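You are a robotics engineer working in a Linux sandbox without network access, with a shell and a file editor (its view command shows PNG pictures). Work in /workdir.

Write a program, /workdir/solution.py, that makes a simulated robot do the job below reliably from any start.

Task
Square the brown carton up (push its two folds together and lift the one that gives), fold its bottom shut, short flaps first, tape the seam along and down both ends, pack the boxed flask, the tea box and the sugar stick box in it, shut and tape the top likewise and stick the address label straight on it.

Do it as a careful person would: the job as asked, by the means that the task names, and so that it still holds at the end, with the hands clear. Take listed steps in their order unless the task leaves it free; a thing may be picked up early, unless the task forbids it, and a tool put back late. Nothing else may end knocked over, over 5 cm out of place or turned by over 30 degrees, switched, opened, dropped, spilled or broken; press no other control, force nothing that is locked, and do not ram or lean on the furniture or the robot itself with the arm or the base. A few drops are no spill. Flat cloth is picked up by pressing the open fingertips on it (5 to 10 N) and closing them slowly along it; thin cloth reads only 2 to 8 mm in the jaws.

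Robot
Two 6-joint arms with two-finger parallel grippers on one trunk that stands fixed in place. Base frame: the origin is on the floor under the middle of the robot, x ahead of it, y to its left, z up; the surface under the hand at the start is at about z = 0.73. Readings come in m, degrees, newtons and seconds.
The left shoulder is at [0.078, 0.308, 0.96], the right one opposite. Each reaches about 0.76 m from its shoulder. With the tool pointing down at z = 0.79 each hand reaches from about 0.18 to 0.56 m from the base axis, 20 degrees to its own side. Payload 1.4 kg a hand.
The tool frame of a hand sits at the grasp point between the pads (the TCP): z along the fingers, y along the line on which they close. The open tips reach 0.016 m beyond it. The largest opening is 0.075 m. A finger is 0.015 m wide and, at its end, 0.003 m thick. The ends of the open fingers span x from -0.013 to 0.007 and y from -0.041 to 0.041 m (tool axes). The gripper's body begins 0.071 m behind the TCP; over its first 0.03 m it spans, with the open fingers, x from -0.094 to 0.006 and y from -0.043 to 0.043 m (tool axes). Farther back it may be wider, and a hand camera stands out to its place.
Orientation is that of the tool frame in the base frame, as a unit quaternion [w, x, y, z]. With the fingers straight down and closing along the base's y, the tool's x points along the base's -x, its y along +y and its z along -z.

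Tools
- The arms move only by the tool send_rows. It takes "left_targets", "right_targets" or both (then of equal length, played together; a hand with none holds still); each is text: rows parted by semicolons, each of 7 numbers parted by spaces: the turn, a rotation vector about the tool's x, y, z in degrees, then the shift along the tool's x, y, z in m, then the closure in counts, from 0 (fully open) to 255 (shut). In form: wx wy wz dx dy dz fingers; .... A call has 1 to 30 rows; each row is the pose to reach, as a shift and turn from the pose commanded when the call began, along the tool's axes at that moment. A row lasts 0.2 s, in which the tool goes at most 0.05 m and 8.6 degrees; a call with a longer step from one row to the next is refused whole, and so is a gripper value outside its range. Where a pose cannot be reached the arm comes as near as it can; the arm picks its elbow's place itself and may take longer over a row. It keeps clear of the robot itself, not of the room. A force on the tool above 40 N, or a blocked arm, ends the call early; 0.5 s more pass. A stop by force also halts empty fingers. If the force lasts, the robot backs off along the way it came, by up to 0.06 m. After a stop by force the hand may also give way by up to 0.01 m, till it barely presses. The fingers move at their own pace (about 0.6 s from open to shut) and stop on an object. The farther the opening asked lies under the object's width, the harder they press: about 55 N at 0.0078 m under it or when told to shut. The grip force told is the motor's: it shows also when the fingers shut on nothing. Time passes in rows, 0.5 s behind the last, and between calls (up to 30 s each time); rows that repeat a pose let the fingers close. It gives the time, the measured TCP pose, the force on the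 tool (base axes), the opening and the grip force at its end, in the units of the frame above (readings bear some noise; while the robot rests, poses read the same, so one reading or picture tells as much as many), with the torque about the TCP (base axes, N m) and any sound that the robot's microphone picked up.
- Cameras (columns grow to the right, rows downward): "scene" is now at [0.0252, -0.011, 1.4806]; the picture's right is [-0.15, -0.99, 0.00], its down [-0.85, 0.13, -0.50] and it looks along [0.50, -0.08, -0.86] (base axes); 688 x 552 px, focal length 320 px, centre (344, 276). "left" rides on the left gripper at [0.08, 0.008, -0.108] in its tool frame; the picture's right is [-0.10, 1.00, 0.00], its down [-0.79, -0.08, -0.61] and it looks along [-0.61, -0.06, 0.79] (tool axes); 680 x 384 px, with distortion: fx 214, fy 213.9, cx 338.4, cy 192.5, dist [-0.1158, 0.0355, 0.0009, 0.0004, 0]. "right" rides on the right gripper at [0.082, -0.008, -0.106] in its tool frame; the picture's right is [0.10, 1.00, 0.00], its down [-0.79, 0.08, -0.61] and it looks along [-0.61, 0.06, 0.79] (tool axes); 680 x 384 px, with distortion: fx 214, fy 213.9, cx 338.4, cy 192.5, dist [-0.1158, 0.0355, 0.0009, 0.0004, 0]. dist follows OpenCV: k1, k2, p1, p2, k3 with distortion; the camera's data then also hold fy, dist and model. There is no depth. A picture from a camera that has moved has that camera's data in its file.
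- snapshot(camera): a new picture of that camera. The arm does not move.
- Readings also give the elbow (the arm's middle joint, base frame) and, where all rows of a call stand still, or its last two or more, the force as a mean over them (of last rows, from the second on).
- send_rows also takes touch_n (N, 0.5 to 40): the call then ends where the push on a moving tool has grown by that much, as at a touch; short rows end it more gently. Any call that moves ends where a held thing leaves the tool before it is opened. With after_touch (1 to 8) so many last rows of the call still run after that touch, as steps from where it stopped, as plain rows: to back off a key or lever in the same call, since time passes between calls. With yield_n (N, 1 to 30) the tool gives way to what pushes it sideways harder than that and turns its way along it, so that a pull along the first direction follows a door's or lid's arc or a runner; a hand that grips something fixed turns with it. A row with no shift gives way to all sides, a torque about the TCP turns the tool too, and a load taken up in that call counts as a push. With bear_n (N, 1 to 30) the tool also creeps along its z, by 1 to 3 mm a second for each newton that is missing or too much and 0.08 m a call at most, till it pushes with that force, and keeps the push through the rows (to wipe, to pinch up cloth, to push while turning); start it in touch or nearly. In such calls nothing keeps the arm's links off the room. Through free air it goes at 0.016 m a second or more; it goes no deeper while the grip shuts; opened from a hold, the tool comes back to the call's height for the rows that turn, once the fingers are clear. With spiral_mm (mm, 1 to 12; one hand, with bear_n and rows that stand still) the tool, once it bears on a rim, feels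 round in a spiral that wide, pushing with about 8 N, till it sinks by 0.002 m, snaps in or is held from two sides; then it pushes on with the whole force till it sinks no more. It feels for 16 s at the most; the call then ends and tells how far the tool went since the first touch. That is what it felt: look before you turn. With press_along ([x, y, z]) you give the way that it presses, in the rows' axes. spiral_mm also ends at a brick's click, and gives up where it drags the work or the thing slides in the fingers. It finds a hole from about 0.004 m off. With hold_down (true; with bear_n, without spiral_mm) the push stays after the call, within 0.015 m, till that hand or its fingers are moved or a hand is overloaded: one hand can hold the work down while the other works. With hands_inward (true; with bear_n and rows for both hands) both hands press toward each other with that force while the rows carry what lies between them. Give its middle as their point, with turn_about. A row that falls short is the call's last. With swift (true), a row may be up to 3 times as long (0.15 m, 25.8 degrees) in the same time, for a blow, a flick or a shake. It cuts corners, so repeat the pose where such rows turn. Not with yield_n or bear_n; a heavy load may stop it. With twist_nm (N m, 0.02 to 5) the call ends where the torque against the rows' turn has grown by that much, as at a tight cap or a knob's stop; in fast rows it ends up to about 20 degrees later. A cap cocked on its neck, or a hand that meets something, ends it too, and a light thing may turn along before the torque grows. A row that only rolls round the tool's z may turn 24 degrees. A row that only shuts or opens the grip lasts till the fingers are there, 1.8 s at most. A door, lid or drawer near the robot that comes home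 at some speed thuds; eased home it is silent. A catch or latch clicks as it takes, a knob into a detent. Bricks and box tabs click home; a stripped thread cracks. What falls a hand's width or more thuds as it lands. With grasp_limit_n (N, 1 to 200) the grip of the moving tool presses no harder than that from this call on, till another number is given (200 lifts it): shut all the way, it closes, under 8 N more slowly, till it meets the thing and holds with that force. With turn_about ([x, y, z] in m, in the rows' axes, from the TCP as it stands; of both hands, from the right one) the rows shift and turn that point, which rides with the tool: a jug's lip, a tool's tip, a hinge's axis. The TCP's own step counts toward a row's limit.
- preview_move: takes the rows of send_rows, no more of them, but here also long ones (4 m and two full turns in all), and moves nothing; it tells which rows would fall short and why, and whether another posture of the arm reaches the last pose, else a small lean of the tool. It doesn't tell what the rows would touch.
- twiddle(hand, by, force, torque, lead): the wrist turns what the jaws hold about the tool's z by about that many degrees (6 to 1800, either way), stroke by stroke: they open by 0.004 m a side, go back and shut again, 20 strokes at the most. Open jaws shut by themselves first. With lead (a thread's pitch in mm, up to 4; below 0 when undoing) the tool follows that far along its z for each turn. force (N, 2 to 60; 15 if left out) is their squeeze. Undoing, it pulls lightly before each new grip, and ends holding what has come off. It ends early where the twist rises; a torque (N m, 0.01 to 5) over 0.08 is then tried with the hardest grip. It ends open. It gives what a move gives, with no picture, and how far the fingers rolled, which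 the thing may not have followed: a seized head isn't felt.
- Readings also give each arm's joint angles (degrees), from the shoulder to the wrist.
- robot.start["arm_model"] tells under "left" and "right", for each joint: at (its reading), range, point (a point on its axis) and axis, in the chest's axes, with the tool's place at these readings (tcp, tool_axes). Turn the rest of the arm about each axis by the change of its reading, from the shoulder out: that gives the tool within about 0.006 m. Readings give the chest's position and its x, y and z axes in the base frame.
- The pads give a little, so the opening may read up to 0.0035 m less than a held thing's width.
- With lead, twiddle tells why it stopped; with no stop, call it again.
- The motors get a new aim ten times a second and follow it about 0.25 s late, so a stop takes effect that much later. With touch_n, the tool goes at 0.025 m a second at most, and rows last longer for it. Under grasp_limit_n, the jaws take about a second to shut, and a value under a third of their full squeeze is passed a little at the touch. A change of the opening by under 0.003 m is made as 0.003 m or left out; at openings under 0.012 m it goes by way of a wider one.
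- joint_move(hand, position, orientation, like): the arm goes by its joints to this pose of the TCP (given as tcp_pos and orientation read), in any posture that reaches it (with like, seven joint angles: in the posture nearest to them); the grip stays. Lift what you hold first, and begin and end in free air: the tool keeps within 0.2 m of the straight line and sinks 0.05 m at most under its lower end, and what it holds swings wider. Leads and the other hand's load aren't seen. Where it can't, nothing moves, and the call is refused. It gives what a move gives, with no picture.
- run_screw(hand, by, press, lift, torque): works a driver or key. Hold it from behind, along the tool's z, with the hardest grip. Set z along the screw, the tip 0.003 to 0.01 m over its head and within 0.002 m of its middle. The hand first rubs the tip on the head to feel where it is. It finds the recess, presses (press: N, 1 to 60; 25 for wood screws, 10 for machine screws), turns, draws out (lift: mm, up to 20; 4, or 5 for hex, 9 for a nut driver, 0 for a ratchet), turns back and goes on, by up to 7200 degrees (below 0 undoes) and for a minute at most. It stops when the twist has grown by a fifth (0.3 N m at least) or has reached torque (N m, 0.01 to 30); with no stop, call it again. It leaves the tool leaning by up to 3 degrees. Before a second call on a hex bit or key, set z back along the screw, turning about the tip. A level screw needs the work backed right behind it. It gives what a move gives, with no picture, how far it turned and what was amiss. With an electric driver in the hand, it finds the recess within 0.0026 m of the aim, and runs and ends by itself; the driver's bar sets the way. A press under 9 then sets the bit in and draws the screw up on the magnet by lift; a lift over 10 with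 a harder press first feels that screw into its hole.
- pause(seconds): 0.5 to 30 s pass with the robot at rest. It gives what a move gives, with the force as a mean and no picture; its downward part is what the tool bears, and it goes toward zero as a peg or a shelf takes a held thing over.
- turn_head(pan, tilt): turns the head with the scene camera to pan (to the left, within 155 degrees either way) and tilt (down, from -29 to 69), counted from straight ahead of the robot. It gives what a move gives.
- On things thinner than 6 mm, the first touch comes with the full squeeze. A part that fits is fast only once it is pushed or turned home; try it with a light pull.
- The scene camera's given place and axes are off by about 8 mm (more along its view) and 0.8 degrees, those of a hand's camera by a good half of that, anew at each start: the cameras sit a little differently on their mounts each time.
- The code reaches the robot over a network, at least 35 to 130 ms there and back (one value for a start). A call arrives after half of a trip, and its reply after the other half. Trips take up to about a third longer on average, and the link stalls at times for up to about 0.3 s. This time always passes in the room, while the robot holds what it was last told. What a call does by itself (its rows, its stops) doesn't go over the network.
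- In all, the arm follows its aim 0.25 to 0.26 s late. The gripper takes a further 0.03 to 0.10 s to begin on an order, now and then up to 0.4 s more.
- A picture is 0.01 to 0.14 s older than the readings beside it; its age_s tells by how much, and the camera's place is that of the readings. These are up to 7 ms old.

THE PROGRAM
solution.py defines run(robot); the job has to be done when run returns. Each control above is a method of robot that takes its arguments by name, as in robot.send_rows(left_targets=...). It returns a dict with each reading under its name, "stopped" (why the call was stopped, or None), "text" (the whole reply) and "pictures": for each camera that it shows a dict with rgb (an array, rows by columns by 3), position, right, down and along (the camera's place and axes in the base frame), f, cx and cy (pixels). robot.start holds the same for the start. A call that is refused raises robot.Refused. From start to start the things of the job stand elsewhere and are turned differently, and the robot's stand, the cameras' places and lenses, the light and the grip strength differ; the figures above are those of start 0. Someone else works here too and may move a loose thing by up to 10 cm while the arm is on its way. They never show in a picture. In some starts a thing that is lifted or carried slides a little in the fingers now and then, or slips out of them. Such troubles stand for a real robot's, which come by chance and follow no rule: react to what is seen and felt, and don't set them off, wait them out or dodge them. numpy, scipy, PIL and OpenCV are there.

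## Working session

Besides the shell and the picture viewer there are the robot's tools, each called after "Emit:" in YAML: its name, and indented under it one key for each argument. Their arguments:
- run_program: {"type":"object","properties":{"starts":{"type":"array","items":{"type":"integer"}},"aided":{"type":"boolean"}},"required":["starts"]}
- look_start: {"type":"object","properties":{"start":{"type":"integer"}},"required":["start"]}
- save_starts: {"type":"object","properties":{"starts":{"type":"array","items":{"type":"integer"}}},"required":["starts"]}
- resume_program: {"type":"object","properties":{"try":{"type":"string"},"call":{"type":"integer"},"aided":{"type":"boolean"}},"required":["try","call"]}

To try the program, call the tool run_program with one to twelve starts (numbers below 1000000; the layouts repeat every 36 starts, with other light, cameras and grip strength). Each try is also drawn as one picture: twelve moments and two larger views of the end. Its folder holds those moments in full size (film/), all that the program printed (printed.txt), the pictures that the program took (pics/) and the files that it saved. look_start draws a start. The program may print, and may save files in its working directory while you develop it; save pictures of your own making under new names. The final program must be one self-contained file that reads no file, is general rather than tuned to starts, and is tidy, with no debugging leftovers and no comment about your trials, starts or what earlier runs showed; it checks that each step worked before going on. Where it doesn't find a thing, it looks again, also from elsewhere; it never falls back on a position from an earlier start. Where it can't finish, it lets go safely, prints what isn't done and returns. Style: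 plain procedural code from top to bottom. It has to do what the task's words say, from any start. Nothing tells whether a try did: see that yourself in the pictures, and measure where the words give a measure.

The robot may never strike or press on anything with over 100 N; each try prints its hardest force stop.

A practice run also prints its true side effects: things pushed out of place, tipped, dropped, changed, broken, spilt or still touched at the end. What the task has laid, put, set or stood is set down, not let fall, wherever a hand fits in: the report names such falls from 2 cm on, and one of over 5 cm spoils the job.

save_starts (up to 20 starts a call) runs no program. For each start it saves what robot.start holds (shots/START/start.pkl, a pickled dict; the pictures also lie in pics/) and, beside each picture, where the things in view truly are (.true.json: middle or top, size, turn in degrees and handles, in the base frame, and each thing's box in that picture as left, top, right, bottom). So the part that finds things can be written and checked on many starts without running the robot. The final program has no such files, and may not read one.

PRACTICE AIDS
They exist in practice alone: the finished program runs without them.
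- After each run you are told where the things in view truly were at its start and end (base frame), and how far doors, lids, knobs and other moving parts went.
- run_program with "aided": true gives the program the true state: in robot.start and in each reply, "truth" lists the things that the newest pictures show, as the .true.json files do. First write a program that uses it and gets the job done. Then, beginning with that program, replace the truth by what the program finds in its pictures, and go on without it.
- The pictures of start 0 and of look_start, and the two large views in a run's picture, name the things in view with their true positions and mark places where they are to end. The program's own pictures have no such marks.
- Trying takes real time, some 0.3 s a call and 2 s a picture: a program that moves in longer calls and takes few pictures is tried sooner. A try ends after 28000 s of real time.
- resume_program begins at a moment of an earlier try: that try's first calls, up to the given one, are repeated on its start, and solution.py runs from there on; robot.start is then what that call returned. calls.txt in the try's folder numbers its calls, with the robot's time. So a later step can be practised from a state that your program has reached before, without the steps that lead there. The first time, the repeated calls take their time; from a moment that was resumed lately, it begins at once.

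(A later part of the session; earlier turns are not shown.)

```bash
cd /workdir && wc -l src/*.py && cat src/5_close.py
```

```text
   456 src/1_arm.py
   529 src/2_vision.py
   262 src/3_things.py
   267 src/4_erect.py
   441 src/5_close.py
    75 src/6_pack.py
    91 src/7_label.py
   147 src/8_plan.py
    63 src/9_run.py
  2331 total
# ---------------------------------------------------------------- folding the flaps

# A `box` is the middle of the standing carton's rim and its yaw. Places on it are counted along the seam toward the hand's
# own end, across it toward the far wall, and up from the rim.
LAST = 72  # the angle to which a pinched long flap is folded
HOLD = 19  # the force that keeps the flaps shut and the carton in place


def at_box(hand, box, place, toe, lean, spin=0, width=0.0, spot=(0.003, 0, 0.016), push=(0, 0, 0), twist=0.0):
    """The hand's `spot` at a place on the box; the tool points down, toed toward the middle and leant toward the far wall."""
    centre, yaw = box
    axes = np.column_stack([SIDE[hand] * heading(yaw + 90), heading(yaw), Z])
    R = turn(Z, yaw) @ turn(Y, -lean) @ turn(X, -SIDE[hand] * toe) @ tool(spin, 90)
    point = centre + axes @ place
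    return way(point - R @ spot, R, width, axes @ push, point, -twist * heading(yaw + 90))


def on_short_flap(hand, box, up, width, pull=0.0):
    return at_box(hand, box, (0.1218, -0.01, up), 0, 35, 0, width, push=(pull, 0, 0))


def behind_short_flap(hand, box, angle, radius, push=0.0, off=0.004):
    """The inner finger on the outside of a short flap that is folded by `angle`."""
    place = (0.1218 + off * cos(angle) - radius * sin(angle), -0.01, radius * cos(angle) + off * sin(angle) - 0.0045)
    return at_box(hand, box, place, 0, 35, 0, WIDE, (0.003, -SIDE[hand] * 0.0395, 0.016), (-push * cos(angle), 0, -push * sin(angle)))


def on_long_flap(box, side, angle, width=0.0, down=4.0, twist=0.45, out=0.0, rise=0.0):
    """The left hand pinching the end of the far (1) or near (-1) long flap, which is folded by `angle`."""
    place = (0.09 + out, side * (0.085 - 0.062 * sin(angle) + 0.002 * cos(angle)), 0.062 * cos(angle) + 0.002 * sin(angle) + rise)
    return at_box("left", box, place, 68 if side > 0 else 62, side * angle, -90, width, push=(0, 0, -down), twist=side * twist)


def edge_on(box, place, toe, lean, down=0.0, back=0.0):
    """The right hand with the long edge of its shut fingers underneath, along the seam."""
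    return at_box("right", box, place, toe, lean, -90, spot=(-0.013, 0, 0.016), push=(0, -back, -down))


def on_far_flap(box, up, down=0.0):
    return edge_on(box, (0.01, 0.022, up), 32, np.interp(up, (0.02, 0.1), (0, 12)), down, 0.2 * down)


def across(box, up, down=0.0):
    """The right hand's long edge across the seam."""
    R, seam = tool(box[1], 46), box[0] + (0.004 + up) * Z - 0.04 * heading(box[1] + 90)
    return way(seam + 0.035 * heading(box[1]) - R @ [-0.013, 0, 0.016], R, 0.0, -down * Z, seam)


def astride(box, up, down=0.0, out=0.0):
    """The left hand with a fingertip on each long flap. It pushes a little along the seam, too, which spares its wrist."""
    return at_box("left", box, (0.095 + out, 0, up), 30, 0, -90, 0.044, (0.007, 0, 0.016), (-down / 6, 0, -down))


def pinching_ease(box, things):
    return min(ease(hand, [on_short_flap(hand, box, 0.125, WIDE), on_short_flap(hand, box, 0.055, 0, 3)], things) for hand in HANDS)


def folding_ease(box, things):
    short = [[on_short_flap(hand, box, 0.125, WIDE), behind_short_flap(hand, box, 0, 0.11, 0, 0.02), behind_short_flap(hand, box, 115, 0.054, 7)] for hand in HANDS]
    left = [on_long_flap(box, 1, 0, 0.06, 0, 0, 0.06, 0.03), on_long_flap(box, 1, LAST), on_long_flap(box, -1, LAST)]
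    right = [edge_on(box, (-0.058, -0.02, 0.12), 38, 15), edge_on(box, (-0.058, -0.036, -0.016), 38, 3, 5), on_far_flap(box, 0.006, 8)]
    return min(ease("left", short[0] + left, things), ease("right", short[1] + right, things))


def bend(flaps, angle):
    """Notes how far flaps, by their numbers, have been folded at the most."""
    STATE["bent"][flaps] = np.maximum(STATE["bent"][flaps], angle)


def square_by_short_flaps(box, goal):
    """Pulls the carton square between both hands and sets it in place."""
    def pinch(box, *stage):
        return lambda hand: on_short_flap(hand, box, *stage)

    for hand in HANDS:
        travel(hand, pinch(box, 0.125, WIDE)(hand))
    confirm_carton()
    both(pinch(box, 0.11, WIDE), pinch(box, 0.055, WIDE), speed=0.08)
    for hand, inward in product(HANDS, (0.02, -0.02)):
        if lag(hand)[2] > 0.018:
            shifted = box[0] - SIDE[hand] * inward * heading(box[1] + 90), box[1]
            move(hand, *[pinch(place, up, WIDE)(hand) for place, up in ((box, 0.11), (shifted, 0.11), (shifted, 0.055))], speed=0.08)
    both(pinch(box, 0.055, 0), grasp_limit_n=15)
    check(all(opening(hand) > 0.0015 for hand in HANDS), "a short flap isn't in the jaws")
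    both(*[pinch(blend(box, goal, part), 0.057, 0, 3) for part in (0.25, 0.5, 0.75, 1)], speed=0.07, spin=25)
    note_carton(STATE["form"], goal)
    both(pinch(goal, 0.057, 0), pinch(goal, 0.057, 0.04), pinch(goal, 0.057, 0.04), pinch(goal, 0.105, 0.04), speed=0.08)


def fold_short_flaps():
    """Folds the short flaps past level, so that they stay mostly down."""
    form, box = STATE["form"], find_carton()

    def fold(*stage):
        return lambda hand: behind_short_flap(hand, box, *stage)

    if not STATE["bent"].any():
        if pinching_ease(box, obstacles("carton")) < -1:
            box = tow(PLAN["shut " + form])
        square_by_short_flaps(box, on_rim(form, PLAN["shut " + form]))
        box = on_rim(form, PLAN["shut " + form])
    else:
        for hand in HANDS:
            travel(hand, fold(0, 0.115, 0, 0.02)(hand))
    both(fold(0, 0.115, 0, 0.02), fold(0, 0.072, 0, 0.02), speed=0.1)
    bend([0, 2], 90)
    both(*[fold(angle, 0.068, 3) for angle in (0, 15, 30)], fold(45, 0.068, 3.5), fold(60, 0.063, 4), fold(75, 0.056, 5), fold(90, 0.052, 5), speed=0.06)
    both(fold(125 if form == "bottom up" else 115, 0.054, 7), speed=0.05)
    check(all(lag(hand)[2] < 0.025 for hand in HANDS), "a short flap doesn't go down")
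    bend([0, 2], 118)
    both(fold(90, 0.052, 2), fold(60, 0.06), fold(18, 0.13), speed=0.08)
    note_carton(form, box, sprung_back())


def pinch_long_flap(box, side, angle, out=0.0):
    move("left", on_long_flap(box, side, angle, 0.06, 0, 0, 0.05, 0.01), on_long_flap(box, side, angle, 0.06, 0, 0, out), speed=0.08)
    move("left", on_long_flap(box, side, angle, 0, 0, 0, out), grasp_limit_n=50)
    check(opening("left") > 0.0012, "a long flap isn't in the jaws")


def steer(box, goal, *hold):
    """Slides and turns the carton by its pinched near flap."""
    move("left", *[on_long_flap(blend(box, goal, part), -1, *hold) for part in np.linspace(0.1, 1, 10)], speed=0.06, spin=20)


def steer_back():
    """Takes a half-shut carton back to where its flaps are folded, if it stands elsewhere."""
    form, box, near = STATE["form"], find_carton(), sprung_back()[1]
    goal = on_rim(form, PLAN["shut " + form])
    if apart(box, goal) > 0.04:
        travel("left", on_long_flap(box, -1, near, 0.06, 0, 0, 0.06, 0.03))
        pinch_long_flap(box, -1, near, -0.005)
        steer(box, goal, near, 0, 1, 0, -0.005)
        note_carton(form, goal, sprung_back())
        move("left", *[on_long_flap(goal, -1, near, 0.03, 0, 0, out) for out in (0, 0, 0.06)], speed=0.08)
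        rest("left")


def roll_long_flap(box, side, angles, out=0.0):
    move("left", *[on_long_flap(box, side, angle, 0, 2 if side < 0 and angle < 50 else 4, out=out) for angle in angles], speed=0.05, spin=20)
    bend([2 + side], angles[-1] - skew("left"))
    check(skew("left") < 15, "a long flap doesn't go down")


def fold_long_flaps():
    """Rolls the far flap over the short ones while the right hand holds these down, then the near one. The left hand keeps hold of that."""
    form, box, (_, near, _, far) = STATE["form"], find_carton(), sprung_back()
    travel("left", on_long_flap(box, 1, far, 0.06, 0, 0, 0.06, 0.03))
    travel("right", edge_on(box, (-0.058, -0.02, 0.12), 38, 15) if near < 15 else edge_on(box, (0.01, -0.02, 0.12), 34, 12))
    confirm_carton()
    if near < 15:
        move("right", edge_on(box, (-0.05, -0.03, 0.08), 42, 6), edge_on(box, (-0.05, -0.036, 0.06), 46, 3), speed=0.08, grasp_limit_n=200)
        trim("right")
        move("right", edge_on(box, (-0.066, -0.036, 0.045), 48, 3), edge_on(box, (-0.066, -0.036, 0.01), 40, 3, 3),
             edge_on(box, (-0.058, -0.036, -0.016), 38, 3, 5), speed=0.05)
        check(lag("right")[2] < 0.015, "the short flaps don't go down")
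    pinch_long_flap(box, 1, far)
    roll_long_flap(box, 1, np.linspace(far, 52, 5)[1:])
    untrim("right")
    if near < 15:
        move("right", edge_on(box, (-0.04, -0.036, 0.06), 38, 6), edge_on(box, (0.01, -0.02, 0.11), 34, 12), speed=0.08)
    roll_long_flap(box, 1, (55, 64, LAST))
    move("right", on_far_flap(box, 0.1), on_far_flap(box, 0.04), speed=0.1)
    follow({"right": [on_far_flap(box, 0.022), on_far_flap(box, 0.016, 7)],
            "left": [on_long_flap(box, 1, LAST), on_long_flap(box, 1, LAST, 0, 1, 0.1)]}, speed=0.05)
    move("left", *[on_long_flap(box, 1, LAST, 0.014, 0, 0, out) for out in (0, 0, 0.06)], speed=0.08)
    move("right", on_far_flap(box, 0.006, 8), speed=0.05)
    bend([3], 90)
    box = find_carton((90, near, 90, 86))
    move("left", on_long_flap(box, 1, 0, 0.06, 0, 0, 0.06, 0.02), on_long_flap(box, -1, near, 0.06, 0, 0, 0.06, 0.01), speed=0.1)
    pinch_long_flap(box, -1, near, -0.005)
    roll_long_flap(box, -1, np.linspace(near, LAST, 7)[1:], -0.005)
    move("right", on_far_flap(box, 0.03, 2), edge_on(box, (0.1, 0, 0.13), 20, 25), speed=0.08)
    note_carton(form, box, (90, LAST, 90, 84))
    return box


def hold_shut(box):
    """Turns the carton by its near flap to where it is taped, and changes the left hand's hold to one on top of both flaps."""
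    form = STATE["form"]
    goal = on_rim(form, PLAN["tape " + form])
    held = blend(box, goal, 1.07 if form == "upright" else 1)
    steer(box, held, LAST + 5, 0, 2)
    note_carton(form, goal, (90, LAST, 90, 84))
    box = find_carton()
    travel("right", across(box, 0.09))
    move("right", across(box, 0.03), speed=0.08, grasp_limit_n=200)
    trim("right")
    follow({"right": [across(box, 0.02), across(box, 0.016, 8)],
            "left": [on_long_flap(held, -1, LAST), on_long_flap(held, -1, LAST, 0, 1, 0.1)]}, speed=0.06)
    move("left", *[on_long_flap(held, -1, LAST, 0.014, 0, 0, 0, 0.005)] * 2, on_long_flap(held, -1, LAST, 0.014, 0, 0, 0.045, 0.02), speed=0.08)
    move("right", across(box, 0, 13), speed=0.06)
    box = find_carton((90, 75, 90, 90))
    move("left", astride(box, 0.05, 0, 0.06), astride(box, 0.04), astride(box, 0.012), speed=0.1)
    follow({"left": [astride(box, 0.004), astride(box, 0.004, HOLD)], "right": [across(box, 0, 13), across(box, 0)]}, speed=0.05)
    bend([1], 90)
    untrim("right")
    move("right", across(box, 0.06), speed=0.1)
    rest("right")
    check(lag("left")[2] < 0.01, "the long flaps don't lie flat")
    return find_carton(SHUT)


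# ---------------------------------------------------------------- taping

ROLLER = np.array([0.1415, -0.0505, 0.029])
WALL = 0.1355


def rolling(box, along, up, tilt, ahead=0.0, down=0.0, aside=0.0, grasp=FOR_TAPING):
    """The gun upright with its roller over the seam, nose down but for `tilt`, pushing ahead along the seam and down."""
    centre, yaw = box
    forward_way = heading(yaw + 90)
    nose = -cos(tilt) * Z - sin(tilt) * forward_way
    axes = np.column_stack([nose, np.cross(-heading(yaw), nose), -heading(yaw)])
    roller = centre + along * forward_way + aside * heading(yaw) + (0.004 + up) * Z
    return holding(grasp, roller - axes @ ROLLER, axes, push=ahead * forward_way - down * Z, at=ROLLER)


def roller_on(box):
    """Where the roller is along the seam, beside it and over the shut flaps."""
    _, spot, grip = ARMS["right"]["grasp"]
    across, along, up = (point_of("right", (ROLLER - spot) @ grip) - box[0]) @ turn(Z, box[1])
    return along, across, up - 0.004


def steadying(box, up, down=0.0):
    """The left hand on the taped far flap, clear of the gun."""
    R, tip = tool(box[1] - 142, 43), box[0] + turn(Z, box[1]) @ [0.058, -0.008, 0.004 + up]
    return way(tip - R @ [-0.013, 0, 0.016], R, 0.0, -down * Z, tip)


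def beside(box):
    return at_box("left", box, (0.1, 0.15, 0.06), 45, 0, -90)


def taping_ease(box, things):
    gun = [rolling(box, *stage) for stage in ((-0.17, -0.04, 0), (-WALL, -0.06, 0, 6), (0.02, 0.012, 20, 1, 6), (WALL, -0.06, 45, -6),
                                              (WALL, -0.06, 25, -6), (0.14, 0.01, 45), (0.16, 0.04, 15))]
    left = [on_long_flap(box, -1, LAST + 5), on_long_flap(box, -1, LAST, 0.014, 0, 0, 0.045, 0.02), astride(box, 0.05, 0, 0.06),
            astride(box, 0.004, HOLD), beside(box), steadying(box, 0.05), steadying(box, 0, 11)]
    between = min(arms_apart(steadying(box, 0, 11), rolling(box, *stage)) for stage in ((0.1, 0.012, 42, 1, 6), (0.14, 0.01, 45, 1, 5)))
    return min(ease("right", gun, things, cover(FOR_TAPING)), ease("right", [across(box, 0.09), across(box, 0, 13)], things),
               ease("left", left, things), (between - 0.035) / 0.03)


def roll(box, *stages, speed=0.05):
    """Takes the roller through stages and steers it back toward the seam. Tells whether tape was heard to unwind."""
    move("right", *[rolling(box, *stage, aside=STATE["aside"], grasp=ARMS["right"]["grasp"]) for stage in stages], speed=speed)
    STATE["aside"] = np.clip(STATE["aside"] - 0.6 * roller_on(box)[1], -0.015, 0.015)
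    return "rip" in str(STATE["last"].get("heard"))


def note_slip():
    """Sees how the gun has slid and turned in the fingers, and allows for that from now on."""
    view, (p, R) = look(), pose("right")
    drawn = np.linalg.norm((view["colour"] - STATE["drawings"])[..., :2], axis=-1) < 0.12
    parts, evidence = shape("gun", dict(view, hidden=drawn | view["hidden"] & (view["colour"][..., 2] < -0.8)))[:2]

    def grasp(slip):
        return "gun", HANDLE + [slip[0], 0, slip[1]], turn(Y, slip[2]) @ FOR_TAPING[2]

    def model(slip):
        _, spot, grip = grasp(slip)
        return [p + (part - spot) @ grip @ R.T for part in parts]

    slip, match = locate(view, model, evidence, [np.zeros(3)], (0.002, 0.008, 5))
    if match > 0.5:
        ARMS["right"]["grasp"] = grasp(slip)
        check(abs(slip[2]) < 14, "the gun has slid too far in the fingers")


def meet_wall(box):
    """Presses the roller on the first end wall, no harder than the carton bears, and rolls it up a little.
    Returns where that wall is, and the push."""
    heard = [roll(box, (-WALL, -0.06, 0), speed=0.04)]
    for push in (4, 5, 6):
        heard.append(roll(box, (-WALL, -0.06, 0, push), speed=0.04))
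        wall = roller_on(box)[0]
        if wall > 0.01 - WALL:
            push -= 120 * (wall + WALL)
            break
    heard.append(roll(box, (wall, -0.025, 2, max(push, 3), -1.5), speed=0.04))
    if not any(heard):
        roll(box, (-WALL, -0.04, 0), (-0.17, -0.04, 0))
        raise Trouble("the tape doesn't take hold")
    return roller_on(box)[0], np.clip(push, 3, 5)


def start_strip(box):
    """Takes the gun and sets it on the first end wall, while the left hand keeps the flaps shut."""
    for _ in range(4):
        try:
            pick_up("right", FOR_TAPING, THINGS["gun"][1])
            travel("right", rolling(box, -0.17, -0.04, 0))
            note_slip()
            move("right", rolling(box, -0.155, -0.06, 0, grasp=ARMS["right"]["grasp"]), speed=0.06)
            trim("right")
            STATE["aside"] = 0.0
            return meet_wall(box)
        except Trouble as trouble:
            print("Starting the strip: %s." % trouble)
            move("left", astride(box, 0.004, HOLD))
            let_go("right")
            rest("right")
            ready_gun()
    raise Trouble("the strip can't be started")


def mount_edge(box, wall, push):
    """Pushes the roller up the first wall till it slips over the edge, and sets it on the flaps."""
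    for up in np.arange(-0.005, 0.04, 0.005):
        roll(box, (wall, up, 5, push, -1.5), speed=0.04)
        if roller_on(box)[0] > wall + 0.014:
            break
    along, _, up = roller_on(box)
    along = max(along - 0.004, wall + 0.024)
    roll(box, (along, up, 8, 1, 1), (along, 0.012, 8, 0.5, 7), speed=0.06)
    return along


def run_strip(box, wall, push):
    """Rolls the strip on along the seam and down the other end wall, and cuts it."""
    along = mount_edge(box, wall, push)
    while along > wall - 0.01 and roller_on(box)[0] > wall + 0.02:
        along -= 0.006
        roll(box, (along, 0.012, 8, 0, 6))
    if roller_on(box)[2] < -0.005:
        roll(box, (wall, -0.025, 5), (wall, -0.025, 5, push))
        mount_edge(box, wall, push)
    roll(box, (-0.07, 0.012, 8, 1, 6))
    roll(box, (-0.035, 0.012, 8, 1, 7))
    check(roller_on(box)[2] > -0.012, "the roller isn't on the seam")
    move("left", astride(box, 0.004), astride(box, 0.04, 0, 0.02), beside(box), speed=0.1)
    box, lead = (box[0] + max(wall + WALL - 0.005, 0) * heading(box[1] + 90), box[1]), 0.0
    for along, tilt in ((0.015, 20), (0.06, 32), (0.1, 42)):
        roll(box, (along - lead, 0.012, tilt, 1, 6), speed=0.06)
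        lead += roller_on(box)[0] - along
    move("left", steadying(box, 0.05), steadying(box, 0.01), speed=0.1)
    move("left", steadying(box, 0, 11), speed=0.08)
    end_strip(box, along - lead)
    untrim("right")
    move("left", steadying(box, 0), steadying(box, 0.04), beside(box), speed=0.1)


def end_strip(box, start):
    """Drops the roller over the last edge, rolls it up that wall nearly to the edge and down again, and cuts the tape."""
    for highest in (-0.019, -0.028):
        for along in np.arange(start + 0.01, 0.18, 0.01):
            if roller_on(box)[2] > -0.008:
                roll(box, (along, 0.01, 45, 1, 5))
        roll(box, (0.14, -0.04, 45), (WALL, -0.04, 45, -6))
        wall, _, height = roller_on(box)
        for up in np.arange(-0.034, 0, 0.006):
            if roller_on(box)[2] < highest:
                roll(box, (WALL, up, 45, -6), speed=0.04)
        if roller_on(box)[0] > wall - 0.005 and roller_on(box)[2] < -0.005:
            break
    low = np.clip(-0.1 - height, -0.075, -0.055)
    roll(box, (WALL, low, 45, -6, 1), speed=0.04)
    roll(box, (WALL, low, 25, -6), speed=0.04)
    roll(box, (0.145, -0.055, 27), (0.16, -0.03, 25), speed=0.06)
    roll(box, (0.16, 0.04, 15), speed=0.06)


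def bare_length(view, box, path):
    """How much of a path over the carton, given along the seam and up from the rim at every 2 mm, shows bare card."""
    points = box[0] + np.array([along * heading(box[1] + 90) + up * Z for along, up in path])
    red = np.array([map_coordinates(view["colour"][..., 0], project(view, points + aside * heading(box[1])).T[::-1], order=1)
                    for aside in (-0.01, 0, 0.01, -0.045, 0.045)])
    return 0.002 * ((red.min(0) > 0.75 * BROWN[0]) & (red[:3].mean(0) < red[3:].mean(0) + 0.055)).sum()


def before_first_wall(box):
    """A way from which the right hand's camera sees the end wall that faces away from the robot."""
    ways = [way(box[0] + turn(Z, box[1]) @ place, tool(box[1] + swing, pitch, roll), WIDE) for place, swing, pitch, roll in (
        ((0, -0.2, 0.04), 0, 20, 0), ((0, -0.2, 0.08), -15, 35, -45), ((-0.05, -0.23, 0.04), -15, 20, 0), ((-0.1, -0.2, 0.08), -15, 20, -45))]
    return max(ways, key=lambda option: ease("right", [option], obstacles()))


def missing_tape():
    """How much of the seam and of the end walls' upper part is seen without tape."""
    box, down = find_carton(SHUT), np.arange(0, -0.04, -0.002)
    missing = bare_length(look(), box, [(along, 0.004) for along in np.arange(-0.135, 0.1235, 0.002)] + [(0.1235, up) for up in down])
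    travel("right", before_first_wall(box))
    missing += bare_length(look("right"), box, [(-0.1235, up) for up in down])
    rest("right")
    return missing


def ready_gun():
    """Lays the gun so that it can be taken with the hand's camera toward its nose."""
    survey("gun")
    for _ in range(3):
        if STATE["attitude"] != ON_PLATE or grasp_ease("right", FOR_TAPING, THINGS["gun"], obstacles("gun")) < 0.3 or apart(THINGS["gun"], PLAN["gun"]) > 0.08:
            shift_gun(PLAN["gun"])


def hold_sealed():
    """Sets the left hand on flaps that a strip with gaps already holds."""
    form, yaw, things = STATE["form"], find_carton(SHUT)[1], obstacles("carton", "gun")
    PLAN.pop("tape again", None)
    box = slide_to(choose("tape again", *PLAN["tape " + form][0][:2], yaw, (0,), lambda place: clear(carton_at(form, place), things, 0.07),
                          lambda place: taping_ease(on_rim(form, place), things)))
    travel("left", astride(box, 0.04))
    move("left", astride(box, 0.004), astride(box, 0.004, HOLD), speed=0.06)
    return find_carton(SHUT)


def well_taped():
    return missing_tape() < (0.009 if STATE["strips"] < 4 else 0.025)


def shut_and_tape(end):
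    prepare("gun")
    if not STATE["sealed"] or not well_taped():
        ready_gun()
        if STATE["bent"].max() < 100:
            fold_short_flaps()
        elif not STATE["sealed"]:
            steer_back()
        box = hold_sealed() if STATE["sealed"] else hold_shut(fold_long_flaps())
        wall, push = start_strip(box)
        STATE["strips"] += 1
        run_strip(box, wall, push)
        put_down("right", PLAN["gun"])
        rest(*HANDS)
        check(well_taped(), "the tape has a gap")
    DONE.add(end + " taped")
    if end == "bottom":
        STATE.update(bent=np.zeros(4), sealed=False, strips=0)


def return_gun():
    survey("gun")
    shift_gun(PLAN["gun back"])
    (centre, yaw, _), place = THINGS["gun"], STATE["gun place"]
    check(STATE["attitude"] == ON_PLATE and np.linalg.norm(centre - place[0]) < 0.042 and abs(wrap(yaw - place[1])) < 25, "the gun isn't back in its place")
    DONE.add("gun back")
```

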